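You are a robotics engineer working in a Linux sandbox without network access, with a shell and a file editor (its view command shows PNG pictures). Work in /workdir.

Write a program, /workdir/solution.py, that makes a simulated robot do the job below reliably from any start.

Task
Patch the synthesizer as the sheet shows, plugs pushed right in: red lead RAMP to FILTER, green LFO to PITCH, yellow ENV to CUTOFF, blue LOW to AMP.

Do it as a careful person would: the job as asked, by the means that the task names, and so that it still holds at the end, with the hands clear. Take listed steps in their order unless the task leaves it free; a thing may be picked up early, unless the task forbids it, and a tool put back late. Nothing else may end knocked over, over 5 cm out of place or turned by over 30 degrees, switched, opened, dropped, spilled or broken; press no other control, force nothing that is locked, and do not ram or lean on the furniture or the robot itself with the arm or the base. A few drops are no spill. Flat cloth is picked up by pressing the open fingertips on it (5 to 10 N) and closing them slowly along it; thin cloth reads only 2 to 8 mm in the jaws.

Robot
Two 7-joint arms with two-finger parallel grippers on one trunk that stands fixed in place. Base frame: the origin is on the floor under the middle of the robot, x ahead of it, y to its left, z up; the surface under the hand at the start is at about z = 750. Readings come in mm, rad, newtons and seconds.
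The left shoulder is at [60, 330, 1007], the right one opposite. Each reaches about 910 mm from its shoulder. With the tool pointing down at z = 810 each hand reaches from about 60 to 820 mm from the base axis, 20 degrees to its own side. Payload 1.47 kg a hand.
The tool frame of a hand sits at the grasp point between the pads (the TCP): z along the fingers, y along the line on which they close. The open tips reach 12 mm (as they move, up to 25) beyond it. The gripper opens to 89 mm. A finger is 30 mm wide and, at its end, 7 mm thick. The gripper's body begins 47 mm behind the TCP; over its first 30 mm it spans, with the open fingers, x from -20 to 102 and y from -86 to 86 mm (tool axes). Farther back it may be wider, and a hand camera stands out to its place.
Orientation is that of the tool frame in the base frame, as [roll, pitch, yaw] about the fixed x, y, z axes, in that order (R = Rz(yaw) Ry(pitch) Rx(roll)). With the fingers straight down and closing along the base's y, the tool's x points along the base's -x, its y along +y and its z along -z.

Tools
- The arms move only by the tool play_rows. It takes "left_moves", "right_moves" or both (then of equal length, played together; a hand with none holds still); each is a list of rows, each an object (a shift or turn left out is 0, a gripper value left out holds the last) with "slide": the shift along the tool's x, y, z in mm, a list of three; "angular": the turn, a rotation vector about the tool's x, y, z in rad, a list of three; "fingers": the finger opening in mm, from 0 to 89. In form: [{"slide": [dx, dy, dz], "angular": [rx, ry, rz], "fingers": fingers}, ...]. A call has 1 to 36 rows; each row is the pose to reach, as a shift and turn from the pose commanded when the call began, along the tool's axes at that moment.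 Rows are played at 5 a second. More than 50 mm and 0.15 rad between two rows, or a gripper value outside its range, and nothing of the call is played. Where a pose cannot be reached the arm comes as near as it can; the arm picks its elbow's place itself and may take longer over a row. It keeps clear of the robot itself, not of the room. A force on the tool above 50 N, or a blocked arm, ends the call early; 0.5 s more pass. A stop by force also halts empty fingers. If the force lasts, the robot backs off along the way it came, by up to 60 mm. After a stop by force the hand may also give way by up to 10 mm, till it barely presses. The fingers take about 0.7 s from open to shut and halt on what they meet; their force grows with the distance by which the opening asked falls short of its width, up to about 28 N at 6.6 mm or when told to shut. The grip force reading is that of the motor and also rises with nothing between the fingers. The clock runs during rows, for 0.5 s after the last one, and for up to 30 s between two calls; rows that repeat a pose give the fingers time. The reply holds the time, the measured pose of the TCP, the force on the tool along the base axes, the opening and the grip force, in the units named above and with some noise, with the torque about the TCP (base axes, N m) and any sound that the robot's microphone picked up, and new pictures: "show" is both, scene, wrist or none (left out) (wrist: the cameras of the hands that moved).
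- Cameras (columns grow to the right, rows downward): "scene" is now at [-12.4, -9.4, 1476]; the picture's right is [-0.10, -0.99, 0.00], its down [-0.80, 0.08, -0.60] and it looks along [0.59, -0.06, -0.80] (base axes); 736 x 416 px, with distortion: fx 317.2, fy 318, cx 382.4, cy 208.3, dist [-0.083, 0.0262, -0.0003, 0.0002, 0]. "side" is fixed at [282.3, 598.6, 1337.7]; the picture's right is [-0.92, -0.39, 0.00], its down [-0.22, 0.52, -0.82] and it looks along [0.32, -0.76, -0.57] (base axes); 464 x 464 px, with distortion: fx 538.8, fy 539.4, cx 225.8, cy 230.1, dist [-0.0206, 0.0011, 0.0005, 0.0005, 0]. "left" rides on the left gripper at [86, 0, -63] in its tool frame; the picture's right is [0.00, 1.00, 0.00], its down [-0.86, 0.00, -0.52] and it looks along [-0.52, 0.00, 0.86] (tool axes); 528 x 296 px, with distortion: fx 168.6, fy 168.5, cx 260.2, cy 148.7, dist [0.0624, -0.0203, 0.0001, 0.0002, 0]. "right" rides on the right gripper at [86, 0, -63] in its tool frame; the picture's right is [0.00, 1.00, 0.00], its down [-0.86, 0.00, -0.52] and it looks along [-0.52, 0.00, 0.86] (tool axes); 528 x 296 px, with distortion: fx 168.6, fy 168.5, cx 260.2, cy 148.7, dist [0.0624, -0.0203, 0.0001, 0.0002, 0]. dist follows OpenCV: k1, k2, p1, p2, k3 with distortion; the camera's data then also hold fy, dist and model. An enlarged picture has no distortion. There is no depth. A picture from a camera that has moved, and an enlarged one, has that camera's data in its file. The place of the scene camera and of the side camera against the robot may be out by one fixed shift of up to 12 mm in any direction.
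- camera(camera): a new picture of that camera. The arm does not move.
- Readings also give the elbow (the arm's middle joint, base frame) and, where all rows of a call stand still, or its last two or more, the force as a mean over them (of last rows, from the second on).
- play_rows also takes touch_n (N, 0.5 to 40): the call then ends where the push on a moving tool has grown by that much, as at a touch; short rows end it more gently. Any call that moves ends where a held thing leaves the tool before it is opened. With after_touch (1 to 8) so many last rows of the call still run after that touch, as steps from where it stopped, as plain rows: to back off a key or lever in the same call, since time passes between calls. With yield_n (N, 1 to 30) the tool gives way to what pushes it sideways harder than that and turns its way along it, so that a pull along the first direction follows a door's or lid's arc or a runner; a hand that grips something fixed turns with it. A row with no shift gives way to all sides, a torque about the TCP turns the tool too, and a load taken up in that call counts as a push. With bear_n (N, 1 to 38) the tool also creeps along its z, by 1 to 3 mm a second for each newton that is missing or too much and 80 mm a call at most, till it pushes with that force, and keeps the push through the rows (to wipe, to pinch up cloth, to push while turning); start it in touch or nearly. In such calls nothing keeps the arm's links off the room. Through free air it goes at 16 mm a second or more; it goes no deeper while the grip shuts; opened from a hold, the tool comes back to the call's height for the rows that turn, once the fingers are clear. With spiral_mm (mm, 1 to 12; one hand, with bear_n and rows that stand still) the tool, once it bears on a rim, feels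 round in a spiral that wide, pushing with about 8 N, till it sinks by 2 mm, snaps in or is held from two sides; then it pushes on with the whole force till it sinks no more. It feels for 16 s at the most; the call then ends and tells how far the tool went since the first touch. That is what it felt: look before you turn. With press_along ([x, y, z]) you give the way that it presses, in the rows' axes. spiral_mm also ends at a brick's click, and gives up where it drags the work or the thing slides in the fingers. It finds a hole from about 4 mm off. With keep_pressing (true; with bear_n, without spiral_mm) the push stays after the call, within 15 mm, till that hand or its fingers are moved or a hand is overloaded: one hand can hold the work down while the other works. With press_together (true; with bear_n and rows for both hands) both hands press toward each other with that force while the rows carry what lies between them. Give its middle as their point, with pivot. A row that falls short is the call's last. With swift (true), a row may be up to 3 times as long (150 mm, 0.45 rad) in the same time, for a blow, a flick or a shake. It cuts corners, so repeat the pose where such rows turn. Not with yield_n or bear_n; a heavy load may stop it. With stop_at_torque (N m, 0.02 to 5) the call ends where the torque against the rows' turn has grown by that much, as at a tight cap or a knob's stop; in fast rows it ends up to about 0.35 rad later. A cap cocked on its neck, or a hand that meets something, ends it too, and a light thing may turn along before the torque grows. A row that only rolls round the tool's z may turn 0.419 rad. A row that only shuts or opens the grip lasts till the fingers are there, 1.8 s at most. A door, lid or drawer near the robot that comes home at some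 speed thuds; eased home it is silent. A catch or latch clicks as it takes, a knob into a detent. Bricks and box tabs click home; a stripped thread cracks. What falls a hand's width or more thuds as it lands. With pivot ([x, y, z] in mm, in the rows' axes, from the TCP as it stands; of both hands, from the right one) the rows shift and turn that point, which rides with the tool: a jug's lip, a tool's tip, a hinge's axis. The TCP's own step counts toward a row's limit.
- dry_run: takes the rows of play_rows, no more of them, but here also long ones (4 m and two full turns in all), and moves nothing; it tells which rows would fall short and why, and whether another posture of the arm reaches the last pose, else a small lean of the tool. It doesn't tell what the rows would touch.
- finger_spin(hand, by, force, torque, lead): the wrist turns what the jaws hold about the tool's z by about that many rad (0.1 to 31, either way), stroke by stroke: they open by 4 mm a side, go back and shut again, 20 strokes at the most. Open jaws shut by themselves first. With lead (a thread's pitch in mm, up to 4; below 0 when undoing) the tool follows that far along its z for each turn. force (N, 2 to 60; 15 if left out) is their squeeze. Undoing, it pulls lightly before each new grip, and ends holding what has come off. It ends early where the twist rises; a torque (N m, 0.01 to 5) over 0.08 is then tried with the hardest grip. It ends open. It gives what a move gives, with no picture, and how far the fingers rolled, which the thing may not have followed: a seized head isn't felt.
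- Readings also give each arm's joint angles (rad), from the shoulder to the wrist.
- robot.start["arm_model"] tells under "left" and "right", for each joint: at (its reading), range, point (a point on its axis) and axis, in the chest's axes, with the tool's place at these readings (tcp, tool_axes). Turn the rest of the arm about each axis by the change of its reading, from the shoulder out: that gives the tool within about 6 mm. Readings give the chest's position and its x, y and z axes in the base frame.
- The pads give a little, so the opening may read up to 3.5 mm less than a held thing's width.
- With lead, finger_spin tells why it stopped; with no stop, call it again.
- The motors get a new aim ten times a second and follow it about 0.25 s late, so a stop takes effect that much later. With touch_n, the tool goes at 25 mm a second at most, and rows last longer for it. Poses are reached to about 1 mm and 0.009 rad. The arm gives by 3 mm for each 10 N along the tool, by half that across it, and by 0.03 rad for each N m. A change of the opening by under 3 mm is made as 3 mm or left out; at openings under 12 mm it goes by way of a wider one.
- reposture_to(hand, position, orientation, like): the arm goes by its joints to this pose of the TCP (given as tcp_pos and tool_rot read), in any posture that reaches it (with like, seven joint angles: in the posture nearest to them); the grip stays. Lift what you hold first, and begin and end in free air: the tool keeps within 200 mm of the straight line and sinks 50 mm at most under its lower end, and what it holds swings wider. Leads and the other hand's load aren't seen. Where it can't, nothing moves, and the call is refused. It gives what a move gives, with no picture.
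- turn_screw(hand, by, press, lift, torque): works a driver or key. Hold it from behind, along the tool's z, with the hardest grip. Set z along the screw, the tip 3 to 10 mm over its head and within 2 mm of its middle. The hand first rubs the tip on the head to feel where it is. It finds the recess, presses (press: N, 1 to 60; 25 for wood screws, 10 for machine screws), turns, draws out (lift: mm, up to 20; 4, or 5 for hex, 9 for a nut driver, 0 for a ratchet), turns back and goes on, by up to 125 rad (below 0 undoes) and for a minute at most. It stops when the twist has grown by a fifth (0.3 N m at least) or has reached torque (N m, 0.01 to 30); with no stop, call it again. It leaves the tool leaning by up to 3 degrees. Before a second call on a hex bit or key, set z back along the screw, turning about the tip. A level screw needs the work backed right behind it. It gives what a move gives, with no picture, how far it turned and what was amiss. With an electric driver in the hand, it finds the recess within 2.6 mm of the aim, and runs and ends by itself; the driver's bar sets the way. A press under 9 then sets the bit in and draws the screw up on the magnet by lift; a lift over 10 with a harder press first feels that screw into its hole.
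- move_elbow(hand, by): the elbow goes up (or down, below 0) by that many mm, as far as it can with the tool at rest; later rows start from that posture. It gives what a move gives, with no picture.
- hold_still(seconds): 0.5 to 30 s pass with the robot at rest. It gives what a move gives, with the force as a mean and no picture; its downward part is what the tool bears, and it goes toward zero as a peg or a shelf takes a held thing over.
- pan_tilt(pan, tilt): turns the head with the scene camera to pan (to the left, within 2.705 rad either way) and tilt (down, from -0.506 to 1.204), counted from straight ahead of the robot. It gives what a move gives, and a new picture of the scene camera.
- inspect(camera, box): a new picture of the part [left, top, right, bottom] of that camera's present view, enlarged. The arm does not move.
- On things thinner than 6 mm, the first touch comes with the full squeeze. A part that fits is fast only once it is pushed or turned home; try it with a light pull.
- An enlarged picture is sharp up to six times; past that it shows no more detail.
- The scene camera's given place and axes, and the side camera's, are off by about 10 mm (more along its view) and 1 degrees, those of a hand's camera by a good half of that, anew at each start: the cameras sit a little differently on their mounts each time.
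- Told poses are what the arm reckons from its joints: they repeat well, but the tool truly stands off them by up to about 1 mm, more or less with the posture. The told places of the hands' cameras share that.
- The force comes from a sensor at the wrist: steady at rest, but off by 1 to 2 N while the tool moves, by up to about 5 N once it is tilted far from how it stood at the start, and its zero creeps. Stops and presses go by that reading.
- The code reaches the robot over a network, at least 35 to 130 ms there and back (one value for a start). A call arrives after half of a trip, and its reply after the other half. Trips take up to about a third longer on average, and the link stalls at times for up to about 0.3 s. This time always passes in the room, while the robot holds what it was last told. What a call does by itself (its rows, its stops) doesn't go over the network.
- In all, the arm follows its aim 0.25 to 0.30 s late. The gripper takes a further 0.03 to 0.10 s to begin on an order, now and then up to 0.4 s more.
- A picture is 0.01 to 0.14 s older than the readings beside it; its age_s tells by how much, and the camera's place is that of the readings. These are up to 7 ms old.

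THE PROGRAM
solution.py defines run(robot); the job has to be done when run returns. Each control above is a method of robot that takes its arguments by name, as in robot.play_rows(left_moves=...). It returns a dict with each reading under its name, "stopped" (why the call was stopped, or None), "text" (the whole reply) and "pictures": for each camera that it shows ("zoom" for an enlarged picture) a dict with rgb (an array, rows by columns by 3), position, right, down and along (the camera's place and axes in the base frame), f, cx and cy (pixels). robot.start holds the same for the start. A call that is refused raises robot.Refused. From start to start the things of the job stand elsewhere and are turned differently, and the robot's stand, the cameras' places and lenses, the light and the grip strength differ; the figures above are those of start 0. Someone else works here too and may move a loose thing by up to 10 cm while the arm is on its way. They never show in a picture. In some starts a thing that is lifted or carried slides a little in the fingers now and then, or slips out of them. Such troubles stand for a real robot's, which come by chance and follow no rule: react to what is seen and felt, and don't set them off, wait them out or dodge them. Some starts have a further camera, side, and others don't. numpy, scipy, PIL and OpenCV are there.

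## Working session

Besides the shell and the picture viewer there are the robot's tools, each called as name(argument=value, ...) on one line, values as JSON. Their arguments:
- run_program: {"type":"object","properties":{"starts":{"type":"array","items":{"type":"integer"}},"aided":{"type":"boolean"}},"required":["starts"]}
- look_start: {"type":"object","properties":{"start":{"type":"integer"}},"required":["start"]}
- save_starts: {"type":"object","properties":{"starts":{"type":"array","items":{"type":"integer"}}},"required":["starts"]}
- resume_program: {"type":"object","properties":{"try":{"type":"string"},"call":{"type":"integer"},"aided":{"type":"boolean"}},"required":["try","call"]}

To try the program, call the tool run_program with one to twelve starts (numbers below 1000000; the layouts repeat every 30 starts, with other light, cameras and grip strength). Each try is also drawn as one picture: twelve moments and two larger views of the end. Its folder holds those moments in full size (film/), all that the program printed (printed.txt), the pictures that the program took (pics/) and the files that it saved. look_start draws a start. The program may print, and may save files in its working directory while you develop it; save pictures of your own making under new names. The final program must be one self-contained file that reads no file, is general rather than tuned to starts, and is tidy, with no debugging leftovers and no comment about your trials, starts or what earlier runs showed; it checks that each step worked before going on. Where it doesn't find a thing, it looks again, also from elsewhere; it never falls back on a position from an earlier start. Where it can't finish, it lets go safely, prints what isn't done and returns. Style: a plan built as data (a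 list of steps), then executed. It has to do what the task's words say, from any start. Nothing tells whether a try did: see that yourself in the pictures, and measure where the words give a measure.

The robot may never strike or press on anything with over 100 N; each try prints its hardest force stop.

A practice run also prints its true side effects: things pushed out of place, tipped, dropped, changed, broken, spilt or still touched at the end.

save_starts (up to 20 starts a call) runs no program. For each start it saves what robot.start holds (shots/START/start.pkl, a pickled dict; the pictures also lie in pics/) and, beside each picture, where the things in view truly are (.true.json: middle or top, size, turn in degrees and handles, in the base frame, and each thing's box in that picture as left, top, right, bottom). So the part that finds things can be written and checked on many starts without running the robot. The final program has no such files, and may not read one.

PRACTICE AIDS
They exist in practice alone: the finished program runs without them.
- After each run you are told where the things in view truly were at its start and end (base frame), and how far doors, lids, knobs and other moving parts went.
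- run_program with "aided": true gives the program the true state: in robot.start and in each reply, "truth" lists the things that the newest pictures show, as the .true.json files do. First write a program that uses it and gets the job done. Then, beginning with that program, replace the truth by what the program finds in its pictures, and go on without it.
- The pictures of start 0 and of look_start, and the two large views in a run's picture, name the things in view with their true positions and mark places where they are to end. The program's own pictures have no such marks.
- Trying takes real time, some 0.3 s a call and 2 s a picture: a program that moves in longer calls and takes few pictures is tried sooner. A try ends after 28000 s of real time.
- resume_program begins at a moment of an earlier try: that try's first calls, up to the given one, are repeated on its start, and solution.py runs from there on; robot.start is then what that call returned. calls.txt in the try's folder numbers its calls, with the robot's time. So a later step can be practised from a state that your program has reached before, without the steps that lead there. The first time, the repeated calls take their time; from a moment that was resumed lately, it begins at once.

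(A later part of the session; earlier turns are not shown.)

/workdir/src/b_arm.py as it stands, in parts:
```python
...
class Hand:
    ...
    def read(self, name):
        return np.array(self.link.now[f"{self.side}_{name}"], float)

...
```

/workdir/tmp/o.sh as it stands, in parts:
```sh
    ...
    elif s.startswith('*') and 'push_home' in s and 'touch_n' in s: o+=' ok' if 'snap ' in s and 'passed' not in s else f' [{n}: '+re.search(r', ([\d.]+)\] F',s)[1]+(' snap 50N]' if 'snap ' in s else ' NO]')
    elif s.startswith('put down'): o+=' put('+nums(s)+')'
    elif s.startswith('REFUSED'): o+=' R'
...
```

```bash
cd /workdir; sed -n 1,400p src/g_job.py
```

```text
# ---------------------------------------------------------------- ways to hold a plug

Move = namedtuple("Move", "colour jack partner tied")  # partner: the lead's other jack; tied: its plug is in
Grip = namedtuple("Grip", "lean start roll opening depth")
Grasp = namedtuple("Grasp", "cost hand plug grip direct")  # direct: the plug can be pushed in from this grip

PAD_START = 5.0  # from the plug's shoulder to the pads
# Leans in degrees, with their costs. A plug held by one end of its barrel can only be put elsewhere.
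LEANS = {9: 0.0, 15: 0.2, 3: 0.5, 21: 0.8, -12: 1.0, -25: 2.0, 180: 1.0, 195: 1.5}
HOLDS = [(lean, PAD_START, cost) for lean, cost in LEANS.items()] + list(product((0, 180), (-20.0, 17.0), (3.0,)))
RELEASE = 24.0   # the opening that lets go of a seated plug
HANG = 1210.0    # the height of the hand at which a lead hangs free
DETOUR = 7.0     # the cost of putting a plug down to take it anew
HOVER = 95.0     # the height over its seat from which a plug is aimed
FIRM = 28.0      # the force that pushes a plug home
TETHER = 320.0   # how far a held plug's boot may go from that of the seated one


def held_with(grip):
    return plug_in_hand(grip.lean, grip.depth, grip.start)


def grip_pose(grip, plug):
    level = np.cross(plug.tail, UP) * np.sign(np.cos(grip.lean))
    return pose_for(held_with(grip), plug, turn(plug.tail * grip.roll) @ level)


def grip_chain(grip, plug):
    """Two poses from which the hand's camera sees a plug from either side, and the pose that grips it."""
    pos, rot = grip_pose(grip, plug)
    return [(pos + rot @ [0, aside, -125], rot) for aside in (35, -35)] + [(pos, rot)]


def grips_for(plug, boxes, floor):
    """For each hold the grip that stands clearest of the things around a plug, with its cost."""
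    for lean, start, cost in HOLDS:
        ways = []
        for roll, opening, depth in product((0, 10, -10), (28, 20), (6.0, 3.5)):
            grip = Grip(lean * DEG, start, roll * DEG, opening, depth)
            pos, rot = grip_pose(grip, plug)
            points = placed(hull(opening), pos + np.outer((0, 20, 50), UP), rot)
            gap = gaps(points, boxes).min()
            if gap > 0.5 and points[..., 2].min() > floor:
                ways.append((abs(roll) / 10 + (28 - opening) / 10 + (6 - depth) / 2 + max(7 - gap, 0) / 2, grip))
        if ways:
            yield min(ways)[0] + cost, min(ways)[1]


def forward(rot):
    """The level direction in which the fingers point."""
    return unit(rot[:, 2] * [1, 1, 0])


def way_out(rot):
    """The shift that takes the open fingers off a seated plug."""
    return 12 * UP - 32 * forward(rot)


def loop_side(move):
    """The azimuth on the panel toward which a lead's loop should fall: to the back, or else to the left."""
    side = np.cross(UP, JACKS[move.jack] - JACKS[move.partner])
    return azimuth_of(side * np.sign(side @ [1, 0.3, 0]))


def measure_plug(silhouettes, guesses, bench):
    """The loose plug that several views show near the first of the guesses that has one."""
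    for guess in guesses:
        plug, _ = fit_plug(silhouettes, guess, lying_on(underside(guess), 10.0, 0.4))
        for level in (bench.panel.table, bench.panel.z):
            if level - 8 < underside(plug) < level + 4:
                plug, _ = fit_plug(silhouettes, plug, lying_on(level, 0.2, 0.2))
        seated = any(dist(middle(plug), middle(bench.socket(jack))) < 2 * RADIUS for jack in bench.seated)
        if not seated and sum(silhouette.likeness(plug) > LIKE_A_PLUG for silhouette in silhouettes) >= 2:
            return plug
    raise Trouble("the hand's camera does not show the plug where it was seen")


def measure_held(silhouette, plug, across):
    """The plug that the hand's camera shows between the pads, near the one expected; they close along `across`."""
    def doubts(fit):
        shift = middle(fit) - middle(plug)
        return [shift @ across, fit.tail @ across / 0.03, *(shift / 3), *((fit.tail - plug.tail) / 0.3)]
    return fit_plug([silhouette], plug, doubts)[0]


# ---------------------------------------------------------------- the job

class Job:
    """The robot at its bench, and the things it can do there.

    misses holds the places and hands of grasps that failed, refusals the jacks and finger directions of
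    pushes that failed, laid the far ends laid out so far, and blocked the jacks that a cord may lie on.
    """

    WHOLE_TABLE = around(np.array([560.0, 0.0, 780.0]), 300, 520)
    # Looks at the panel for a hand's camera: azimuths (as for the left hand), tilts, and the distance.
    STATIONS = [((-75, -60, -45), (70, 60), 250), ((-90, -60, -30), (5, 15, 25), 210), ((45, 30, 15), (60, 50), 230)]

    def __init__(self, robot):
        self.link, self.scene, self.pans = Link(robot), None, cycle((0.0, -0.25, 0.25))
        self.hands = [Hand(self.link, side) for side in SIDES]
        right = self.hands[1]
        self.bench = Bench(wall=min(right.read("elbow")[1] - 72, right.arm.point[1, 1] - 135))
        self.ready, self.misses, self.refusals, self.laid, self.blocked = False, [], [], [], set()

    def other(self, hand):
        return self.hands[hand is self.hands[0]]

    def boxes(self, hand):
        """All that this hand has to keep clear of."""
        return self.bench.obstacles() + self.other(hand).boxes()

    def among_loops(self, pos, rot):
        """A cost for poses in which a hand may hook the loop of a seated lead."""
        return np.maximum(-gaps(placed(Hand.COARSE, pos, rot), self.bench.loops()).min(1), 0) / 12

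    def go(self, hand, chains, costs=None, extra=None):
        """Take a hand to the first pose of the best chain of poses, and give that chain's index."""
        costs = np.zeros(len(chains)) if costs is None else costs
        return hand.travel(chains, costs, self.boxes(hand), extra or self.among_loops)

    def park(self, hand):
        """Take an empty hand up and aside, out of the scene camera's view of the table."""
        place = np.array([340.0, hand.sign * 345.0, 1130.0])
        if dist(hand.pose[0], place) > 20:
            self.rise(hand)
            self.go(hand, [[(place, tool_axes(0, 0))]])

    def rise(self, hand):
        """Take a hand up above the table and the leads' loops; if it hooks one, draw it out and go on."""
        height = TABLE_Z + (CASE_HEIGHT + LOOP + 30 if self.bench.seated else 200)
        for _ in range(3):
            pos = hand.pose[0]
            if pos[2] > height - 10 or not hand.shift((height - pos[2]) * UP, touch=GENTLE):
                return
            hand.shift(-25 * UP, touch=GENTLE)
            hand.shift(-50 * hand.pose[1][:, 2], touch=GENTLE)

    # ---- looking

    def find_panel(self):
        """Search the whole table for the panel; give a view of the table and one of the panel."""
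        panel, wide = self.bench.panel, self.scene.look(self.WHOLE_TABLE)
        pose = panel.search(wide, np.array([580.0, 0.0, 0.0]), 330, 40 * DEG)
        if pose is None:
            raise Trouble("the synthesizer is not in view")
        close = self.scene.look(panel.outline(35, pose))
        sighting = panel.sight(close, pose[:3], 60)
        if sighting is None:
            raise Trouble("the synthesizer's jacks are not in view")
        panel.pose = sighting[0]
        return wide, close

    def views_around(self, hand):
        """Views of the panel from several sides, by a hand's camera."""
        panel = self.bench.panel
        for azimuths, tilts, distance in self.STATIONS:
            ways = list(product(enumerate(azimuths), enumerate(tilts)))
            axes = [tool_axes(panel.yaw + hand.sign * azimuth * DEG, tilt * DEG) for (_, azimuth), (_, tilt) in ways]
            self.go(hand, [[hand.camera.aim(panel.to_base([-20, 0, 0]), distance, rot)] for rot in axes],
                    [(i + j) / 2 for (i, _), (j, _) in ways])
            yield hand.camera.look(panel.outline(25))
        self.park(hand)

    def calibrate(self):
        """Look at the panel from all sides, and fit the cameras' mountings to its known pattern."""
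        bench = self.bench
        panel = bench.panel = Panel()
        picture = self.link.call("pan_tilt", pan=next(self.pans), tilt=0.9)["pictures"]["scene"]
        self.scene = Camera(self.link, "scene", picture)
        wide, close = self.find_panel()
        bench.wall = panel.pose[1] - WALL_AWAY
        bench.find_leads(wide)
        seen = [(close, panel.sight(close, panel.pose, 15))]
        views = [view for hand in self.hands for view in self.views_around(hand)]
        poses = [sighting[0] for view in views if (sighting := panel.sight(view, panel.pose, 90))]
        panel.pose = np.median(poses or [panel.pose], 0)
        seen += [(view, panel.sight(view, panel.pose, 25)) for view in views]
        for stage in range(3):
            if stage:
                seen = [(view, panel.sight(view, panel.pose, 15)) for view, _ in seen]
            sightings = [(view, *sighting[1:]) for view, sighting in seen if sighting]
            counts = Counter(view.camera for view, _, _ in sightings)
            if not counts[self.scene] or min(counts[hand.camera] for hand in self.hands) < 2:
                raise Trouble("the panel was seen too seldom to calibrate the cameras")
            if panel.calibrate(sightings) > panel.TOLERANCE:
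                raise Trouble("the views of the panel do not agree")
            if stage == 1:
                panel.learn(sightings)
        bench.edge, bench.wall = panel.pose[:2] - (EDGE_AWAY, WALL_AWAY)
        self.ready = True

    def survey(self):
        """See where the synthesizer and the leads are and which plugs are in. If that fails, calibrate anew."""
        bench, self.ready = self.bench, False
        wide, close = self.find_panel()
        bench.check_seated(close)
        bench.find_leads(wide)
        self.ready = True

    def take_stock(self):
        """Open the hands, take them clear and look at the table."""
        for hand in self.hands:
            self.set_down(hand, hand.pose[0] * [1, 1, 0] + TABLE_Z * UP, hand.pose[1])
            if not 18 < hand.read("opening") < 40:
                hand.grip(30)
            self.park(hand)
        if self.ready:
            self.survey()

    def look_down(self, target, height, size):
        """Look straight down at a place with the hand that gets there best; give that hand and the view."""
        def effort(hand):
            chains = [[pose] for pose in hand.camera.above(target, height)]
            return hand.efforts(chains, self.boxes(hand)).min() - hand.sign * self.bench.panel.to_panel(target)[1] / 100

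        hand = min(self.hands, key=effort)
        self.park(self.other(hand))
        poses = hand.camera.above(target, height)
        self.go(hand, [[pose] for pose in poses])
        return hand, hand.camera.look(around(target, size))

    def seek(self, colour):
        """Look round the synthesizer from above for a loose plug; give the likeliest."""
        bench, spotted = self.bench, []
        for x, y in ((-60, 0), (60, 190), (60, -190), (-220, 190), (-220, -190)):
            target = bench.panel.to_base([x, y, -CASE_HEIGHT])
            hand, view = self.look_down(target, 400, 190)
            spotted += [(likeness, plug) for likeness, plug in bench.spot(Silhouette(view, colour, target))
                        if dist(plug.shoulder, target) < 260]
            if any(likeness > LIKE_A_PLUG for likeness, _ in spotted):
                break
        self.park(hand)
        if not spotted:
            raise Trouble(f"no loose {colour} plug is to be seen")
        return max(spotted, key=lambda item: item[0])[1]

    # ---- planning

    def seats(self, held, move):
        """Poses that seat a held plug and leave the fingers a way out: their costs, and chains that lead to them.

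        A lead's loop falls ahead of the hand that brings its second plug, and should not cover a jack still needed.
        """
        bench, costs, chains = self.bench, [], []
        case, things = bench.case() + bench.furniture(), bench.things(bench.socket(move.jack))
        things += plug_boxes(bench.socket(move.partner)) * move.tied
        loop_weight = (3 if move.tied else 0.5) * (move.colour != PATCH[-1][0])
        for azimuth in np.arange(-105, 106, 7.5) * DEG:
            pos, rot = pose_for(held, bench.socket(move.jack), heading(bench.panel.yaw + azimuth - np.pi / 2))
            points = placed(hull(RELEASE), pos + np.outer((0, 0.5, 1), way_out(rot)), rot)
            gap = min(gaps(points, things).min(), 3 * gaps(points, case).min())
            if gap > 2:
                refused = sum(jack == move.jack and way @ forward(rot) > 0.9 for jack, way in self.refusals)
                astray = max(abs(azimuth - loop_side(move)) - 40 * DEG, 0)
                costs.append(max(12 - gap, 0) / 4 + loop_weight * astray + min(refused, 2))
                chains.append([(pos + HOVER * UP, rot), (pos, rot)])
        return np.array(costs), chains

    def seat_cost(self, hand, lean, move):
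        """The cost of going on to the jack with a plug held at this lean; DETOUR at the most."""
        costs, chains = self.seats(plug_in_hand(lean, 6.0, PAD_START), move)
        return min([DETOUR, *(costs + hand.efforts(chains, self.bench.obstacles()))])

    def missed(self, plug):
        """The hands that have failed to take this plug."""
        return [hand for place, hand in self.misses if dist(place, middle(plug)) < 18]

    def best_grasp(self, hands, plugs, move):
        """The best way for one of the hands to take one of the plugs, straight to the jack if it can; or None.

        A lead that may run under the synthesizer is left to the hand on its side, so that the other can help.
        """
        bench, ways = self.bench, []
        for plug in plugs:
            pads = spine(plug, (5, 20, 35))[:, None] + np.outer((-12, 0, 12), unit(np.cross(plug.tail, UP)))
            cost = 6 * bench.crowding(pads.reshape(-1, 3), move.colour, 14) + 2 * len(self.missed(plug))
            floor, boxes = min(bench.panel.table, underside(plug)) + 0.3, bench.case() + bench.things(plug)
            ways += [(cost + more, plug, grip) for more, grip in grips_for(plug, boxes, floor)]
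        grasps = []
        for hand in hands:
            efforts = hand.efforts([grip_chain(grip, plug) for _, plug, grip in ways], self.boxes(hand))
            seat_cost = lru_cache(None)(lambda lean: self.seat_cost(hand, lean, move))
            for (cost, plug, grip), effort in zip(ways, efforts):
                if effort < np.inf:
                    across = not move.tied and hand.sign * bench.panel.to_panel(plug.shoulder)[1] < -20
                    onward = seat_cost(grip.lean) if grip.start == PAD_START else DETOUR
                    cost += effort + onward + 3 * across + 2 * (hand in self.missed(plug))
                    grasps.append(Grasp(cost, hand, plug, grip, onward < DETOUR))
        return min(grasps, key=lambda grasp: grasp.cost, default=None)

    def lying_costs(self, plugs, move):
        """How poor each of these places on the table is for a plug that is to be taken up for this move."""
        bench, grip = self.bench, Grip(12 * DEG, PAD_START, 0.0, 28, 6.0)
        chains = [grip_chain(grip, plug) for plug in plugs]
        costs = np.min([hand.efforts(chains, bench.obstacles()) + self.seat_cost(hand, grip.lean, move)
                        for hand in self.hands], 0)
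        for i, plug in enumerate(plugs):
            line = spine(plug, np.linspace(-PIN, 90, 7))
            edge = min(line[:, :2].min(0) - (bench.edge, bench.wall + 120))
            gap = gaps(line, bench.case()).min()
            costs[i] += 5 * bench.crowding(line, move.colour, 50) + max(30 - edge, 0) / 20 + max(80 - gap, 0) / 15
            costs[i] += np.inf if edge < 0 or gap < 10 else 0
        return costs

    # ---- taking hold

    def pick_up(self, grasp, move):
        """Look closely at a loose plug and take it; tell whether the hand can go on to the jack."""
        bench, colour = self.bench, move.colour
        hand, seen = grasp.hand, grasp.plug
        self.misses.append((middle(seen), hand))
        chain = grip_chain(grasp.grip, seen)
        self.go(hand, [chain])

        def look(plug, size):
            return Silhouette(hand.camera.look(around(middle(plug), size)), colour, plug.shoulder)

        silhouettes = [look(seen, 60)]
        hand.slide(*chain[1])
        silhouettes.append(look(seen, 60))
        spotted = [(dist(middle(plug), middle(seen)), plug) for silhouette in silhouettes
                   for likeness, plug in spot_plugs(silhouette, lambda _: underside(seen)) if likeness > LIKE_A_PLUG]
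        guesses = [plug for _, plug in sorted(spotted + [(25.0, seen)], key=lambda item: item[0])]
        plug = measure_plug(silhouettes, guesses, bench)
        others = [other for other in bench.loose[colour] if other is not seen]
        bench.loose[colour] = others + [plug]
        grasp = self.best_grasp([hand], [plug], move)
        if grasp is None:
            raise Trouble(f"there is no room for the fingers round the {colour} plug")
        pos, rot = grip_pose(grasp.grip, plug)
        if np.linalg.norm(turn_between(hand.pose[1], rot)) > 0.5:
            self.go(hand, [[(pos + 120 * UP, rot), (pos, rot)]])
        hand.slide(pos + 100 * UP, rot)
        hand.grip(grasp.grip.opening)
        hand.feel_to(pos + 35 * UP, rot)
        self.close_on(hand, measure_plug(silhouettes + [look(plug, 45)], [plug], bench), grasp.grip)
        bench.loose[colour] = others
        return grasp.direct

    def close_on(self, hand, plug, grip):
        """Lower the open fingers round a plug, feeling for what it lies on, and shut them."""
        pos, rot = grip_pose(grip, plug)
        hand.feel_to(pos + 12 * UP, rot)
        clearance = placed(hull(grip.opening), pos, rot)[:, 2].min() - underside(plug)
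        if hand.slide(pos - UP * (clearance + 2.5) * (clearance < 2.5), rot, step=1.5, touch=GENTLE):
            early = hand.pose[0][2] - (pos[2] - clearance)
            if early > 3.5:
                raise Trouble("a finger came down on something beside the plug")
            plug = Plug(plug.shoulder + UP * early, plug.tail)
            hand.shift(UP * 1.0)
        self.shut_on(hand, plug)

    def shut_on(self, hand, plug):
        opening = hand.grip(0)
        if abs(opening - 2 * RADIUS) > 2.5:
            raise Trouble(f"the fingers shut to {opening:.1f} mm, which is not a plug's barrel")
        hand.take(plug)

    def unplug(self, move):
        """Pull a plug out of its jack and bring it before the synthesizer; give the hand."""
        bench, plug = self.bench, self.bench.socket(move.jack)
        front = -heading(bench.panel.yaw)
        costs, seats = self.seats(plug_in_hand(9 * DEG, 6.0, PAD_START), move)
        costs = costs + self.across_cord(seats, plug.shoulder + 200 * front)
        chains = [[(pos + way_out(rot) + lift * UP, rot) for lift in (110, 0)] + [(pos, rot)]
                  for _, (pos, rot) in seats]
        hand = min(self.hands, key=lambda hand: min([np.inf, *(costs + hand.efforts(chains, self.boxes(hand)))]))
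        _, beside, seat = chains[self.go(hand, chains, costs)]
        self.refusals.append((move.jack, forward(seat[1])))
        hand.grip(RELEASE)
        hand.feel_to(*beside)
        was_home = move.jack in bench.home
        try:
            hand.feel_to(*seat)
            self.shut_on(hand, plug)
            hand.shift(42 * UP, step=2.0, touch=FIRM)
            if was_home and not self.link.heard("pop"):
                self.snaps(hand, seat[0])
                raise Trouble(f"the plug does not come out of {move.jack}")
        except Trouble:
            if not was_home:
                bench.vacate(move.jack)
            self.let_go(hand)
            raise
        self.refusals.pop()
        bench.vacate(move.jack)
        hand.shift(90 * UP + 80 * front, step=12.0, touch=GENTLE)
        return hand

    def take_cord(self, colour):
        """Take a lead by its cord, near a plug that cannot be gripped; give the hand."""
        plug = min(self.bench.loose[colour], key=lambda plug: len(self.missed(plug)))
        away = 65 + 20 * len(self.missed(plug))
        self.misses.append((middle(plug), None))
        hand = self.pinch(middle(plug), [colour], away, 90)
        if hand is None:
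            raise Trouble(f"there is no way to take hold of the {colour} lead")
```

```bash
cd /workdir; sed -n 400,770p src/g_job.py; cat src/z_dev.py
```

```text
            raise Trouble(f"there is no way to take hold of the {colour} lead")
        return hand

    def pinch(self, target, colours, away, slack):
        """Pinch a cord of one of these colours, about `away` from the target; give the hand, or None if none is there.

        The hand then counts as holding a plug that lies at the target, in line with the cord.
        """
        bench, ways = self.bench, []
        hand, view = self.look_down(target, 240, away + 60)
        points = {colour: Silhouette(view, colour, target).spread(target[2]) for colour in COLOURS}
        coloured, boxes = np.vstack(list(points.values())), bench.case() + bench.things()
        for point, along in (strand for colour in colours for strand in strands(points[colour])):
            along = along * np.copysign(1, along @ (point - target))
            plug = Plug(point - along * (dist(point, target) + BARREL / 2), along)
            pos, off = point * [1, 1, 0] + UP * (bench.floor(point) + PAD_END + 8), abs(dist(point, target) - away)
            for rot in (tool_axes(azimuth_of(along) + back, 0) for back in (0, np.pi) if off < slack):
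                x, y, _ = np.abs((coloured - point) @ rot).T
                crowded = ((x < PAD_HALF + 3) & (y > 6) & (y < RELEASE / 2 + 10)).sum() > 10
                gap = gaps(placed(hull(RELEASE), pos + np.outer((0, 20, 50), UP), rot), boxes).min()
                if gap > 0.5:
                    ways.append((off / 15 + 4 * crowded + max(6 - gap, 0) / 2, pos, rot, plug))
        if not ways:
            return None
        costs, places, axes, plugs = zip(*sorted(ways, key=lambda way: way[0])[:40])
        best = self.go(hand, [[(pos + 120 * UP, rot), (pos, rot)] for pos, rot in zip(places, axes)], costs)
        hand.grip(RELEASE)
        hand.feel_to(places[best], axes[best])
        hand.shift(-12 * UP, step=1.0, touch=GENTLE)
        hand.shift(0.7 * UP)
        if not 1.5 < hand.grip(0) < 2 * RADIUS + 2:
            raise Trouble("the fingers missed the cord")
        hand.take(plugs[best])
        return hand

    def clear_jack(self, jack):
        """If a cord lies across a jack, lift it and let it fall to the back."""
        self.blocked.remove(jack)
        hand = self.pinch(self.bench.socket(jack).shoulder, set(self.bench.seated.values()), 0, 14)
        if hand is not None:
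            hand.shift(120 * UP, step=6.0, touch=GENTLE)
            hand.shift(110 * heading(self.bench.panel.yaw), step=6.0, touch=GENTLE)
            hand.grip(30)
            hand.shift(80 * UP, touch=GENTLE)

    # ---- freeing a lead

    def raise_lead(self, hand, force):
        """Lift the held plug till its lead hangs, turning about the shoulder; tell whether the cord caught."""
        while hand.pose[0][2] < HANG - 10:
            pos, rot = hand.pose
            if pos[2] < TABLE_Z + 140:
                goal = pos * [1, 1, 0] + UP * (TABLE_Z + 150), rot
            else:
                arm = pos - hand.arm.point[1]
                angle = min(HANG - pos[2], 110) / np.hypot(*arm[:2])
                swing = turn(unit(np.cross(arm, UP)) * angle)
                goal = pos - arm + swing @ arm, swing @ rot
            if hand.slide(*goal, step=12.0, touch=force):
                hand.shift(-15 * UP)
                return True
            if hand.pose[0][2] < pos[2] + 5:
                break
        return False

    def hold_case(self, hand):
        """Take the front end of the synthesizer's cheek on this hand's side."""
        panel = self.bench.panel
        pos, rot = panel.to_base([CASE_FRONT - 25, hand.sign * CHEEK_Y, -14]), tool_axes(panel.yaw + np.pi, 0)
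        self.go(hand, [[(pos + 110 * UP, rot), (pos, rot)]])
        hand.feel_to(pos, rot)
        if not hand.slide(pos - 18 * rot[:, 0], rot, step=1.5, touch=2.0) or not 7 < hand.grip(0) < 14:
            raise Trouble("the hand found no hold on the synthesizer's cheek")

    def tip_case(self, hand):
        """Tip the synthesizer up with the other hand till this one's lead comes free; tell whether it did."""
        helper, lift, free = self.other(hand), 0.0, False
        self.hold_case(helper)
        try:
            while not free and lift < 36:
                lift += 12
                helper.shift(12 * UP, step=2.0)
                free = not self.raise_lead(hand, GENTLE)
        finally:
            helper.shift(-lift * UP, step=2.0)
            helper.grip(30)
            helper.shift(15 * helper.pose[1][:, 0])
            self.park(helper)
        return free

    def lift(self, hand, move):
        """Lift the held plug, and with it a lead that has no end in a jack; tell whether that needed no hard pull."""
        taken_at = hand.pose
        try:
            if move.tied:
                toward = unit(self.bench.boot(move.partner) - hand.pose[0])
                caught = hand.shift(100 * UP + 20 * toward, step=12.0, touch=GENTLE)
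            else:
                caught = self.raise_lead(hand, GENTLE) and not self.tip_case(hand)
            if caught and (move.tied or self.raise_lead(hand, 3 * GENTLE)):
                raise Trouble("the cord is caught")
        except Trouble:
            self.set_down(hand, *taken_at)
            raise
        return not caught

    # ---- carrying

    def tether(self, hand, move):
        """A cost for poses that would pull on the lead's other end, or turn the held plug's boot down."""
        ends = [(spine(end, [-PIN - 20])[0], CORD - 30) for end in self.bench.loose[move.colour][:1]]
        if move.tied:
            ends = [(self.bench.boot(move.partner), TETHER)]

        def cost(pos, rot):
            boot, tail = placed(spine(hand.held, [BARREL + BOOT]), pos, rot)[:, 0], rot @ hand.held.tail
            pull = sum(np.maximum(dist(boot, end) - length, 0) for end, length in ends)
            return pull / 8 + 3 * np.maximum(-tail[:, 2] - 0.2, 0)
        return cost

    def hanging_from(self, hand):
        """A cost for poses from which the hanging lead would drag on the table or sweep over the synthesizer."""
        top = LOOP if self.bench.seated else 25
        zones = self.bench.things() + [self.bench.panel.box((-110, -150, -60), (110, 150, top))]

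        def cost(pos, rot):
            cord = placed(spine(hand.held, [90]), pos, rot) - np.outer((150, 280, 400), UP)
            return np.maximum(30 - gaps(cord, zones).min(1), 0) / 30 + np.maximum(HANG - 50 - pos[:, 2], 0) / 20
        return cost

    def across_cord(self, seats, end):
        """A cost for each seating pose in which the hand would stand over the cord that trails to this end."""
        angles = np.array([abs(wrap(azimuth_of(end - pos) - azimuth_of(-rot[:, 2]))) for _, (pos, rot) in seats])
        return np.maximum(75 * DEG - angles, 0) * 5

    def lay_out(self, hand, move):
        """Lay the hanging lead's far end on the free table, with its tail toward the jack."""
        bench, ways = self.bench, []
        bench.loose[move.colour] = []
        floor = bench.socket(move.jack).shoulder * [1, 1, 0] + UP * (bench.panel.table + RADIUS)
        bearings = np.arange(-54, 55, 9) * DEG
        ends = [Plug(floor - 205 * tail, tail) for tail in map(heading, bench.panel.yaw + bearings)]
        costs = self.lying_costs(ends, Move(move.colour, move.partner, move.jack, True)) + np.abs(bearings) / 2
        for colour, earlier in self.laid:
            costs += [2 * (colour == move.colour and dist(end.shoulder, earlier) < 50) for end in ends]
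        seat_costs, seats = self.seats(hand.held, move)
        seat_costs += hand.efforts(seats, self.boxes(hand))
        for cost, end in zip(costs, ends):
            onward, ahead = min([(2 * DETOUR, 0.0), *zip(seat_costs + self.across_cord(seats, end.shoulder),
                                                         (azimuth_of(rot[:, 2]) for _, (_, rot) in seats))])
            for part in (1.0, 0.5, 0.0) if cost < np.inf else ():
                tip = (spine(end, [-PIN - 10])[0] - 110 * heading(part * ahead)) * [1, 1, 0]
                chain = [(tip + along * end.tail + z * UP, tool_axes(part * ahead, 30 * DEG))
                         for along, z in ((-30, HANG - 20), (60, 1075), (160, 990))]
                ways.append((chain, cost + onward - part, end))
        if not ways:
            raise Trouble("there is no free place for the lead's far end")
        chains, costs, ends = zip(*sorted(ways, key=lambda way: way[1]))
        best = self.go(hand, chains, costs, self.hanging_from(hand))
        hand.play([{}] * 8)
        for pose in chains[best][1:]:
            hand.slide(*pose, step=15.0)
        bench.loose[move.colour] = [ends[best]]
        self.laid.append((move.colour, ends[best].shoulder))

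    def carry(self, hand, move):
        """Bring the held plug upright over its jack."""
        costs, chains = self.seats(hand.held, move)
        if not move.tied:
            costs = costs + self.across_cord(chains, self.bench.loose[move.colour][0].shoulder)
        self.go(hand, chains, costs, self.tether(hand, move))

    def set_down(self, hand, pos, rot):
        """Lower the held plug to about this pose, till it touches, and let go."""
        if hand.held is not None:
            if hand.pose[0][2] > pos[2] + 60:
                hand.slide(pos + 50 * UP, rot, step=12.0, touch=GENTLE)
            if not hand.slide(pos - 5 * UP, rot, step=3.0, touch=GENTLE):
                hand.shift((TABLE_Z - hand.pose[0][2]) * UP, step=3.0, touch=GENTLE)
            hand.shift(UP * 1.5)
            hand.grip(28)

    def put_down(self, hand, move):
        """Lay the held plug on the free table, where it is easy to take again, and let go."""
        if gaps(hand.pose[0], self.bench.loops()) < 0:
            hand.shift(-110 * hand.pose[1][:, 2], touch=GENTLE)
        bench, now, boot = self.bench, hand.plug, self.bench.boot(move.partner)
        plugs = [Plug(bench.panel.to_base([x, y, RADIUS - CASE_HEIGHT]), heading(azimuth * DEG))
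                 for x, y, azimuth in product(range(-290, -49, 40), range(-320, 321, 40), (-35, 0, 35))]
        plugs = [plug for plug in plugs if gaps(spine(plug, (0, 45, 90)), bench.case()).min() > 40
                 and (not move.tied or dist(spine(plug, [BARREL + BOOT])[0], boot) < TETHER - 70)]
        away = np.array([dist(plug.shoulder, now.shoulder) / 200 + dist(plug.tail, now.tail) / 2 for plug in plugs])
        for other in bench.loose[move.colour]:
            away += [abs(170 - dist(plug.shoulder, other.shoulder)) / 40 for plug in plugs]
        near = np.argsort(away)[:80]
        plugs = [plugs[i] for i in near]
        costs = np.minimum(away[near] + self.lying_costs(plugs, move), 50)
        poses = [pose_for(hand.held, plug, np.cross(plug.tail, UP) * np.sign(hand.held.tail[0])) for plug in plugs]
        best = self.go(hand, [[(pos + 110 * UP, rot), (pos, rot)] for pos, rot in poses], costs,
                       self.tether(hand, move))
        self.set_down(hand, *poses[best])

    # ---- pushing in

    def sits_straight(self, hand, colour):
        """Whether the hand's camera shows the plug between the pads as it was taken."""
        plug = hand.plug
        silhouette = Silhouette(hand.camera.look(around(middle(plug), 25, 25, 25)), colour, plug.shoulder)
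        seen = measure_held(silhouette, plug, hand.pose[1][:, 1])
        return silhouette.likeness(seen) > 0.3 and seen.tail @ plug.tail > np.cos(15 * DEG)

    def aim(self, hand, move):
        """See how the plug sits between the pads and where the jack is; give the pose that seats the plug.

        After a failed try the synthesizer has just been surveyed anew, so a jack out of sight is then felt for.
        """
        place, (pos, rot) = self.bench.socket(move.jack).shoulder, hand.pose
        tried = move.jack in dict(self.refusals)
        self.refusals.append((move.jack, forward(rot)))
        if not self.sits_straight(hand, move.colour):
            raise Trouble(f"the {move.colour} plug has turned between the pads")
        for aside in (0, -7, 7):
            if aside:
                hand.slide(pos + aside * rot[:, 1], rot)
            view = hand.camera.look(around(place, 55))
            if min(Silhouette(view, colour, place).depth(place[None])[0] for colour in COLOURS) < 12:
                self.blocked.add(move.jack)
            seen = self.bench.panel.see_jack(view, move.jack)
            if seen is not None:
                return pose_for(hand.held, Plug(seen, UP), rot[:, 1])
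        if not (tried or move.jack in self.blocked):
            raise Trouble(f"the {move.jack} jack is not where it was")
        return pose_for(hand.held, Plug(place, UP), rot[:, 1])

    def find_hole(self, hand, pos, rot):
        """Feel the pin's tip into the jack, so lightly that the plug does not turn between the pads."""
        def inside():
            return hand.pose[0][2] - pos[2] < PIN - 7

        for aside in (0, 6, -6):
            start = pos + aside * forward(rot)
            hand.slide(start + (PIN + 5) * UP, rot, step=4.0, touch=GENTLE)
            hand.slide(start + 15 * UP, rot, step=0.8, touch=3.0)
            if inside() or hand.press(GENTLE, 7) or inside():
                return True
            hand.shift(6 * UP)
        return False

    def snaps(self, hand, pos):
        """Push the plug down firmly, feeling its way and then straight; tell whether it was heard to snap home."""
        if hand.pose[0][2] > pos[2] + 14:
            hand.press(FIRM - 3, 5)
            if self.link.heard("snap"):
                return True
        hand.shift(min(pos[2] - 8 - hand.pose[0][2], -4) * UP, step=1.0, touch=FIRM)
        return self.link.heard("snap")

    def push_home(self, hand, pos, colour):
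        """Push the plug right in. If it stops short, it may be askew or a cord under a finger: grip it anew, higher."""
        if self.snaps(hand, pos):
            return True
        if not 0 < hand.pose[0][2] - pos[2] < PIN - 9 or not self.sits_straight(hand, colour):
            return False
        plug = hand.plug
        hand.grip(RELEASE - 4)
        hand.shift(7 * UP)
        self.shut_on(hand, plug)
        return self.snaps(hand, pos + 7 * UP)

    def let_go(self, hand):
        """Open the fingers round a seated plug and draw them off it."""
        hand.grip(RELEASE)
        hand.shift(way_out(hand.pose[1]), step=8.0)
        hand.shift(3 * way_out(hand.pose[1]) + 60 * UP, touch=GENTLE)

    def insert(self, hand, move):
        """Put the held plug into the jack below it, and let go."""
        bench, (pos, rot) = self.bench, self.aim(hand, move)
        bench.entered[move.jack] = move.colour
        try:
            free = not hand.slide(pos + (PIN + 12) * UP, rot, step=12.0, touch=1.5 * GENTLE)
            home = free and self.find_hole(hand, pos, rot) and self.push_home(hand, pos, move.colour)
        except Trouble:
            self.let_go(hand)
            raise
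        if not home:
            hand.shift(40 * UP, step=4.0)
            hand.slide(pos + 110 * UP, rot)
            bench.vacate(move.jack)
            raise Trouble(f"the {move.colour} plug did not snap into {move.jack}")
        bench.seated[move.jack] = move.colour
        bench.home.add(move.jack)
        self.refusals.pop()
        self.blocked.discard(move.jack)
        self.let_go(hand)

    def take_lead(self, move):
        """Take hold of a lead; give the hand, the move that is now due, and whether the hand can go on to its jack.

        A plug that is in its jack but not right in comes out first. If no loose plug can be gripped,
        the lead is to be laid out anew, held by its seated plug or by its cord.
        """
        loose = self.bench.loose
        if move.jack in self.bench.seated:
            return self.unplug(move), move, False
        if not (loose[move.colour] or move.tied):
            loose[move.colour] = [self.seek(move.colour)]
        grasp = self.best_grasp(self.hands, [plug for plug in loose[move.colour] if len(self.missed(plug)) < 2], move)
        if grasp is not None:
            return grasp.hand, move, self.pick_up(grasp, move)
        if not move.tied:
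            return self.take_cord(move.colour), move, False
        move = Move(move.colour, move.partner, move.jack, False)
        return self.unplug(move), move, True

    def plug_in(self, colour, jack, partner):
        """Put a plug of a lead into a jack, or do what has to come first; its other plug belongs into partner."""
        if jack in self.blocked and jack not in self.bench.seated:
            return self.clear_jack(jack)
        hand, move, direct = self.take_lead(Move(colour, jack, partner, partner in self.bench.seated))
        try:
            gently = self.lift(hand, move)
            if not move.tied:
                self.lay_out(hand, move)
            self.misses.clear()
            if direct and gently:
                self.carry(hand, move)
                self.insert(hand, move)
        finally:
            if hand.held is not None:
                self.put_down(hand, move)

    def is_in(self, colour, jack, partner):
        return jack in self.bench.home

    def is_calibrated(self):
        return self.ready


# ---------------------------------------------------------------- the plan

Step = namedtuple("Step", "text act is_done arguments")
ATTEMPTS = 12


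def make_plan():
    """The leads in their order. The jack in the front row comes first: it leaves the far end well clear of the case."""
    plan = [Step("calibrate the cameras on the synthesizer's panel", Job.calibrate, Job.is_calibrated, ())]
    for colour, back, front in PATCH:
        plan += [Step(f"push a {colour} plug into {jack}", Job.plug_in, Job.is_in, (colour, jack, partner))
                 for jack, partner in ((front, back), (back, front))]
    return plan


def run(robot):
    """Carry out the first step that is not done, till all are; a step that fails is tried again."""
    job, plan, attempts = Job(robot), make_plan(), Counter()
    todo = plan
    while todo and attempts[todo[0]] <= ATTEMPTS:
        try:
            job.take_stock()
            todo = [step for step in plan if not step.is_done(job, *step.arguments)]
            if todo and attempts[todo[0]] < ATTEMPTS:
                todo[0].act(job, *todo[0].arguments)
        except (Trouble, ValueError, IndexError, cv2.error) as trouble:
            print(f"{todo[0].text}: {trouble}")
        attempts.update(todo[:1])
    print("Not done: " + "; ".join(step.text for step in todo) if todo else "The synthesizer is patched.")


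# ---- development hooks
import pickle as _pickle, time as _time, traceback as _tb
np.set_printoptions(precision=1, suppress=True, linewidth=220)
_S = dict(n=0, out=None, calls=None, views=[], job=None, tag='', truth=[])
def _say(*a):
    if _S['out'] is None: _S['out'] = open('out.txt', 'w')
    j = _S['job']; print(f"[{_S['n']} {j.link.now['time'] if j else 0:.0f}]", *a, file=_S['out'], flush=True)
_call = Link.call
def _logged(self, name, **k):
    if _S['calls'] is None: _S['calls'] = open('calls.log', 'w')
    _S['n'] += 1
    try: r = _call(self, name, **k)
    except Refusal as e:
        _S['n'] -= 1; _say('REFUSED', str(e)[:160]); raise
    h = k.get('hand') or ('left' if 'left_moves' in k else 'right' if 'right_moves' in k else None)
    if 'truth' in r and r.get('pictures'): _S['truth'] = r['truth']
    line = f"{_S['n']} {r.get('time')} {_S['tag']} {name} "
    if h: line += f"{h[0]} {r[h+'_tcp_pos']} F{r[h+'_wrist_force']} op {r[h+'_opening']} {r[h+'_grasp_force']} q{np.round(r[h+'_joint angles'],1)} {({a:b for a,b in k.items() if a in ('touch_n','bear_n')}) or ''} {r.get('heard') or ''} {(r['stopped'] or '')[:110]} {[v for a,v in r.items() if 'since the' in a] or ''}"
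    print(line, file=_S['calls'], flush=True)
    if h and (r.get('heard') or k.get('touch_n', 0) > 20 or (r['stopped'] and 'as much as was asked' not in r['stopped'] and 'bear_n' not in k)): _say('  *', line[len(str(_S['n'])):].replace('stopped in row', 'row')[:260])
    return r
Link.call = _logged
_look = Camera.look
def _looked(self, points=None):
    v = _look(self, points); j = _S['job']; v.n = _S['n']
    _S['views'].append(dict(n=_S['n'], tag=_S['tag'], cam=self.name, fix=self.fix.copy(), truth=_S['truth'], pose=self.hand.pose if self.hand else None,
                            held=tuple(self.hand.held) if self.hand and self.hand.held else None, panel=(j.bench.panel.pose, j.bench.panel.z)))
    _pickle.dump(_S['views'], open('views.pkl', 'wb')); return v
Camera.look = _looked
def _err(plug, colour):
    ts = [t for t in _S['truth'] if t['name'] == colour + ' plug']
    if not ts: return ''
    c = plug.shoulder + 6.5 * plug.tail; t = min(ts, key=lambda t: dist(t['centre'], c)); a = heading((t['yaw'] - 90) * DEG)
    d = c - t['centre']
    if t['tilt'] < 30: return f"err {d} tilt {t['tilt']}/{np.arccos(plug.tail[2])/DEG:.0f}"
    return f"err along/across/z {np.array([d@a, d@np.cross(UP,a), d[2]])} yaw {wrap(azimuth_of(plug.tail)-azimuth_of(a))/DEG:.0f} slope {90-t['tilt']}/{np.arcsin(plug.tail[2])/DEG:.0f}"
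def _hook(owner, name, after=None, before=None):
    f = getattr(owner, name)
    def g(j, *a, **k):
        tag = _S['tag']; _S['tag'] = name
        if owner is Job: _S['job'] = j
        try:
            if before: before(j, *a)
            r = f(j, *a, **k)
            if after: after(j, r, *a)
            return r
        finally: _S['tag'] = tag
    setattr(owner, name, g)
def _snap(j, *a):
    if DEV_PICS: j.scene.look(around(j.bench.panel.to_base([-80, 0, 60]), 200, 380)); _say('  pic', _S['tag'])
def _perr(j):
    t = [t for t in _S['truth'] if t['name'] == 'patch synthesizer']; p = j.bench.panel
    return f"perr {p.to_base([1,0,0])[:2]-t[0]['centre'][:2]} {p.yaw/DEG-t[0]['yaw']-90:.1f}" if t else ''
def _surveyed(j, r):
    b = j.bench
    if _S.get('last') != _S['n']: _say('survey', b.panel.pose * [1, 1, 57.3], len(b.seated), ' '.join(f'{c[0]}{p.shoulder[0]:.0f},{p.shoulder[1]:.0f},{azimuth_of(p.tail)/DEG:.0f}' for c, ps in b.loose.items() for p in ps))
    _S['last'] = _S['n']
_hook(Job, 'take_stock'); _hook(Job, 'survey', _surveyed)
_hook(Job, 'calibrate', lambda j, r: _say('calibrated', j.bench.panel.pose * [1, 1, 57.3], round(j.bench.panel.z, 1), [c.fix * [1, 1, 1, 57, 57, 57] for c in [j.scene] + [h.camera for h in j.hands]]))
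_hook(Panel, 'calibrate', lambda p, r, s: _say('  cal', round(r, 2), [len(x[1]) for x in s]))
_hook(Job, 'plug_in', before=lambda j, *a: (_say('== ', *a), _S.update(colour=a[0])))
_hook(Job, 'pick_up'); _hook(Job, 'lift'); _hook(Job, 'unplug', lambda j, h, m: _say('  UNPLUGGED', h.side)); _hook(Job, 'seek', lambda j, r, c: _say('  sought', r.shoulder, _err(r, c))); _hook(Job, 'pinch', lambda j, h, *a: _say('  pinch', a[0], a[2], h and (h.side, h.pose[0], h.width))); _hook(Job, 'clear_jack'); _hook(Job, 'push_home'); _hook(Job, 'find_hole', lambda j, r, h, p, R: _say('  hole', r, (h.pose[0] - p) @ np.array([forward(R), np.cross(UP, forward(R)), UP]).T)); _hook(Job, 'aim', lambda j, r, h, m: _say('  hold', _err(h.plug, m.colour), 'CORD' if m.jack in j.blocked else ''))
_hook(Job, 'best_grasp', lambda j, g, *a: _say('  no grasp') if g is None else _say(f"  grasp {g.hand.side} lean {g.grip.lean/DEG:.0f} {(round(g.grip.roll/DEG, 0), *g.grip[3:], *([g.grip.start] if g.grip.start != PAD_START else []))} cost {g.cost:.1f} {'' if g.direct else 'RELOC'}", g.plug.shoulder, g.plug.tail * 10, _err(g.plug, a[2].colour)))
_hook(Job, 'close_on', lambda j, r, h, p, g: _say('  shut', h.read('opening'), h.read('grasp_force'), _err(p, _S['colour']), 'dz', (middle(h.plug) - middle(p))))
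_hook(Panel, 'see_jack', lambda p, r, v, jack: v.camera.hand and _say('  jack', None if r is None else r - p.to_base(JACKS[jack])))
_hook(Job, 'raise_lead', lambda j, r, h, f: _say('  raised', f, 'CAUGHT' if r else '', h.pose[0]))
_hook(Job, 'tip_case', lambda j, r, h: _say('  case lifted', r))
_hook(Job, 'lay_out', lambda j, r, *a: _say('  laid', j.bench.loose[a[1].colour][0].shoulder))
_hook(Job, 'carry', lambda j, r, h, *a: (_say('  carried az', round((azimuth_of(h.pose[1][:, 2]) - j.bench.panel.yaw) / DEG), h.joints),))
_mh = measure_held
def measure_held(s, p, a):
    r = _mh(s, p, a); _say('  swivel', round(np.arccos(min(r.tail @ p.tail, 1)) / DEG), round(s.likeness(r), 2)); return r
_hook(Job, 'put_down', lambda j, r, h, *a: _say('  put down', h.pose[0]))
_hook(Job, 'insert', lambda j, r, *a: _say('  inserted'))
_print = print
def print(*a, **k):
    if 'file' not in k:
        _say('!!', *a); e = __import__('sys').exc_info()[1]
        if e is not None and not isinstance(e, Trouble): _say('TRACE', _tb.format_exc()[-700:].replace('\n', ' / '))
    _print(*a, **k)
DEV_PICS = True
```

```bash
cd /workdir; python3 - <<'E'
import re
s=open('tmp/o.sh').read()
s=s.replace("""    elif s.startswith('put down')""","""    elif s.startswith('*') and 'push_home' in s and 'bear_n' in s: o+=' ok' if 'snap' in s and 'passed' not in s else ' ['+n+' '+s[-90:]+']'
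    elif s.startswith('put down')""")
open('tmp/o.sh','w').write(s)
E
tmp/o.sh 027_56 027_51; grep survey runs/027_start56/out.txt | cut -c1-150; cat tmp/v.py
```

```text
#### 027_56
36 FILTER l L15 (446,277) lay(277,27) az-98 t1 h(0,-1,16) ok
75 RAMP r L9 (287,41) az-23 t0 h(1,-1,12) ok R
110 PITCH l L15 (608,186) lay(281,104) az-98 t4 h(0,0,18) ok
149 LFO l L21 (291,125) az45 t2 h(0,0,18) ok
181 CUTOFF r L15 (437,-230) lay(275,-63) az98 t2 h(0,0,19) ok
219 CUTOFF r L15 (279,-84) CAUGHT CAUGHT CAUGHT CAUGHT | 253 *  571.2 tip_case play_rows l [428.6, 104.4, 793.6] F[-5.7, 2.7, -2.6] op 10.9 28.2 q[ 0.3  0.2  0.3  2.4 -0.1  0.6 -2.5]   row 20 lifted CAUGHT | 264 the cord is caught
269 CUTOFF | 276 *  650.7 unplug play_rows r [478.3, -85.0, 872.8] F[-0.6, 1.1, -0.8] op 13.9 27.9 q[-0.3  0.5  0.3  2.2  1.3  1.3 -2.6] {'touch_n' | 277 UNPLUGGED right lay(282,3) put(293,-121,779)
296 CUTOFF r L15 (227,-42) lay(280,-124) az97 t1 h(0,0,20) ok
335 ENV r L15 (325,-174) az83 t2 CORD h(1,0,20) ok
366 CUTOFF | 371 the hand's camera does not show the plug wher
376 CUTOFF | 382 the hand's camera does not show the plug wher
387 CUTOFF | 387 no grasp | 398 pinch [ 459.5 -134.3  757.6] 65 ('right', array([ 451. , -102. ,  832.7]), array(3.6)) CAUGHT CAUGHT CAUGHT CAUGHT lifted CAUGHT | 428 the cord is caught
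433 CUTOFF | 433 no grasp | 436 pinch [476.8 -62.7 813.8] 105 None | 436 there is no way to take hold of the yellow le
441 CUTOFF | 441 no grasp | 444 pinch [476.9 -62.7 813.9] 125 None | 444 there is no way to take hold of the yellow le
449 CUTOFF | 449 no grasp | 452 pinch [476.6 -62.8 813.8] 145 None | 452 there is no way to take hold of the yellow le
457 CUTOFF | 457 no grasp | 460 pinch [476.8 -62.6 813.9] 165 None | 460 there is no way to take hold of the yellow le
465 CUTOFF | 465 no grasp | 468 pinch [476.7 -62.6 813.9] 185 None | 468 there is no way to take hold of the yellow le | 473 push a yellow plug into CUTOFF; push a yellow
#### 027_51
35 FILTER l L3 (692,310) lay(425,162) az23 J? J? J? put(545,315,778) | 71 the FILTER jack is not where it was
76 FILTER l L9 (520,306) lay(401,69) az-83 t3 h(0,-2,20) ok
115 RAMP l L9 (352,105) R az-82 t3 h(-1,-1,20) ok
149 PITCH l L9 (492,206) lay(402,114) az-75 t5 h(0,-2,20) ok
188 LFO l L9 (477,80) az23 t0 h(-1,-3,19) ok
220 CUTOFF r L9 (499,-155) lay(400,-21) az90 t2 h(-1,0,13) ok
259 ENV r L9 (429,-15) az75 t4 h(1,-1,22) ok
290 AMP r L3 (741,-253) lay(400,-66) az97 t6 h(4,0,23) ok
329 LOW | 334 the hand's camera does not show the plug wher
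339 LOW r L9 (522,-6) az105 sw3 0.48 tX CORD h(2,-1,19) [366: 838.8 NO] sw2 0.47 | 373 the fingers shut to 0.0 mm, which is not a pl
378 LOW | 381 pinch [651.5 -69.6 806.4] 0 None
386 LOW | 401 the fingers shut to 0.0 mm, which is not a pl
407 LOW r L-25 0.0, 20, 6.0 RELOC(613,-117) put(606,-293,793)
432 LOW | 432 no grasp | 439 *  960.4 unplug play_rows r [604.2, -89.7, 872.4] F[0.0, -0.4, -0.4] op 14.0 28.3 q[-0.   0.7  0.   1.8  1.5  1.4 -2.5] {'touch_n' | 440 UNPLUGGED right lay(409,-130) az105 t1 h(2,-1,18) ok
465 LOW | 465 no grasp | 473 *  1048.6 unplug play_rows r [601.8, -89.1, 873.5] F[-0.2, -0.2, -0.5] op 14.0 28.0 q[ 0.1  0.6 -0.1  1.9  1.7  1.4 -2.5] {'touch_ | 474 UNPLUGGED right lay(410,-3) az97 t2 h(1,-1,22) ok
500 LOW | 500 no grasp | 507 *  1147.6 unplug play_rows r [601.4, -89.3, 873.4] F[0.3, -0.2, -0.3] op 14.0 27.4 q[ 0.   0.6  0.   1.9  1.6  1.3 -2.5] {'touch_n | 508 UNPLUGGED right lay(440,54) az90 t0 h(1,-1,18) ok
534 LOW | 548 the fingers shut to 0.0 mm, which is not a pl
554 LOW | 568 a finger came down on something beside the pl
573 LOW | 586 a finger came down on something beside the pl
591 LOW | 602 the hand's camera does not show the plug wher | 607 push a blue plug into LOW
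[36 58] survey [528.2 -22.7  -1.1] 0 r449,280,10 r459,239,11 g593,147,-25 g612,183,-23 y447,-186,-14 y439,-227,-13 b395,-280,-17 b386,-319,-21
[75 165] survey [528.  -22.8  -1.1] 1 r289,39,-38 g593,147,-25 g612,183,-23 y447,-186,-13 y439,-227,-13 b384,-322,-13 b395,-280,-17
[110 234] survey [528.  -22.7  -1. ] 2 g593,147,-25 g612,183,-23 y447,-186,-13 y440,-227,-13 b395,-280,-17 b386,-319,-21
[149 341] survey [528.  -22.7  -1. ] 3 g293,124,-45 y447,-186,-13 y440,-227,-13 b395,-280,-17 b386,-319,-21
[181 407] survey [528.  -22.7  -1.1] 4 y447,-186,-13 y440,-227,-13 b384,-322,-13 b395,-280,-17
[219 496] survey [528.  -22.8  -1.1] 4 y280,-82,37 y473,-66,-6 b384,-322,-13 b395,-280,-17
[269 629] survey [524.1 -19.8  -1.1] 5 y285,-98,66 b384,-322,-13 b395,-280,-17
[296 711] survey [524.1 -19.7  -1. ] 4 y228,-41,33 y272,-138,60 b384,-322,-13 b395,-280,-17
[335 800] survey [524.1 -19.8  -1.1] 5 y327,-173,20 b384,-322,-13 b395,-280,-16
[366 864] survey [524.1 -19.7  -1.1] 4 y452,-147,59 y467,-64,-3 b384,-322,-13 b395,-280,-17
[376 881] survey [524.1 -19.8  -1.1] 4 y452,-147,59 y467,-64,-3 b384,-322,-13 b395,-280,-17
[387 897] survey [524.1 -19.8  -1.1] 4 y467,-64,-3 y452,-147,59 b384,-322,-13 b395,-280,-17
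[433 1010] survey [519.6 -18.8  -2.3] 4 y462,-62,-3 b383,-322,-13 b395,-280,-17
[441 1020] survey [519.6 -18.8  -2.3] 4 y462,-62,-3 b395,-280,-17 b386,-319,-21
[449 1030] survey [519.6 -18.8  -2.3] 4 y462,-62,-3 b395,-280,-17 b386,-319,-21
[457 1040] survey [519.6 -18.8  -2.3] 4 y462,-62,-2 b384,-322,-13 b395,-280,-17
[465 1052] survey [519.6 -18.8  -2.3] 4 y462,-62,-2 b395,-280,-17 b386,-319,-21
[473 1062] survey [519.6 -18.8  -2.3] 4 y462,-62,-3 b384,-322,-13 b395,-280,-17
import sys; sys.path.insert(0,'/workdir/dev')
from lib import *
# usage: v.py cols scale run:n,n,tag ...
cols,sc=int(sys.argv[1]),float(sys.argv[2]); ims=[]
for a in sys.argv[3:]:
    run,sel=a.split(':'); V=views(run)
    for v in V:
        ok=False
        for s in sel.split(','):
            if s==str(v['n']) or s==v['tag'] or s==v['tag']+'.'+v['cam']: ok=True
            if '-' in s and int(s.split('-')[0])<=v['n']<=int(s.split('-')[1]): ok=True
        if ok:
            im=cv2.imread(v['file']); k=sc*528/im.shape[1]; im=cv2.resize(im,(int(528*sc),int(296*sc)),interpolation=cv2.INTER_AREA if k<1 else cv2.INTER_CUBIC)
            cv2.putText(im,f"{a.split(':')[0][4:]}:{v['n']} {v['tag']}",(3,13),0,.45,(0,255,255)); ims.append(im)
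tile(ims,cols)
```

```bash
cd /workdir; python3 tmp/v.py 2 0.9 027_56:218,219,268,366
```

```text
(no output)
```

```bash
cd /workdir; python3 tmp/v.py 2 1.4 027_56:219,269,335,366
```

```text
(no output)
```

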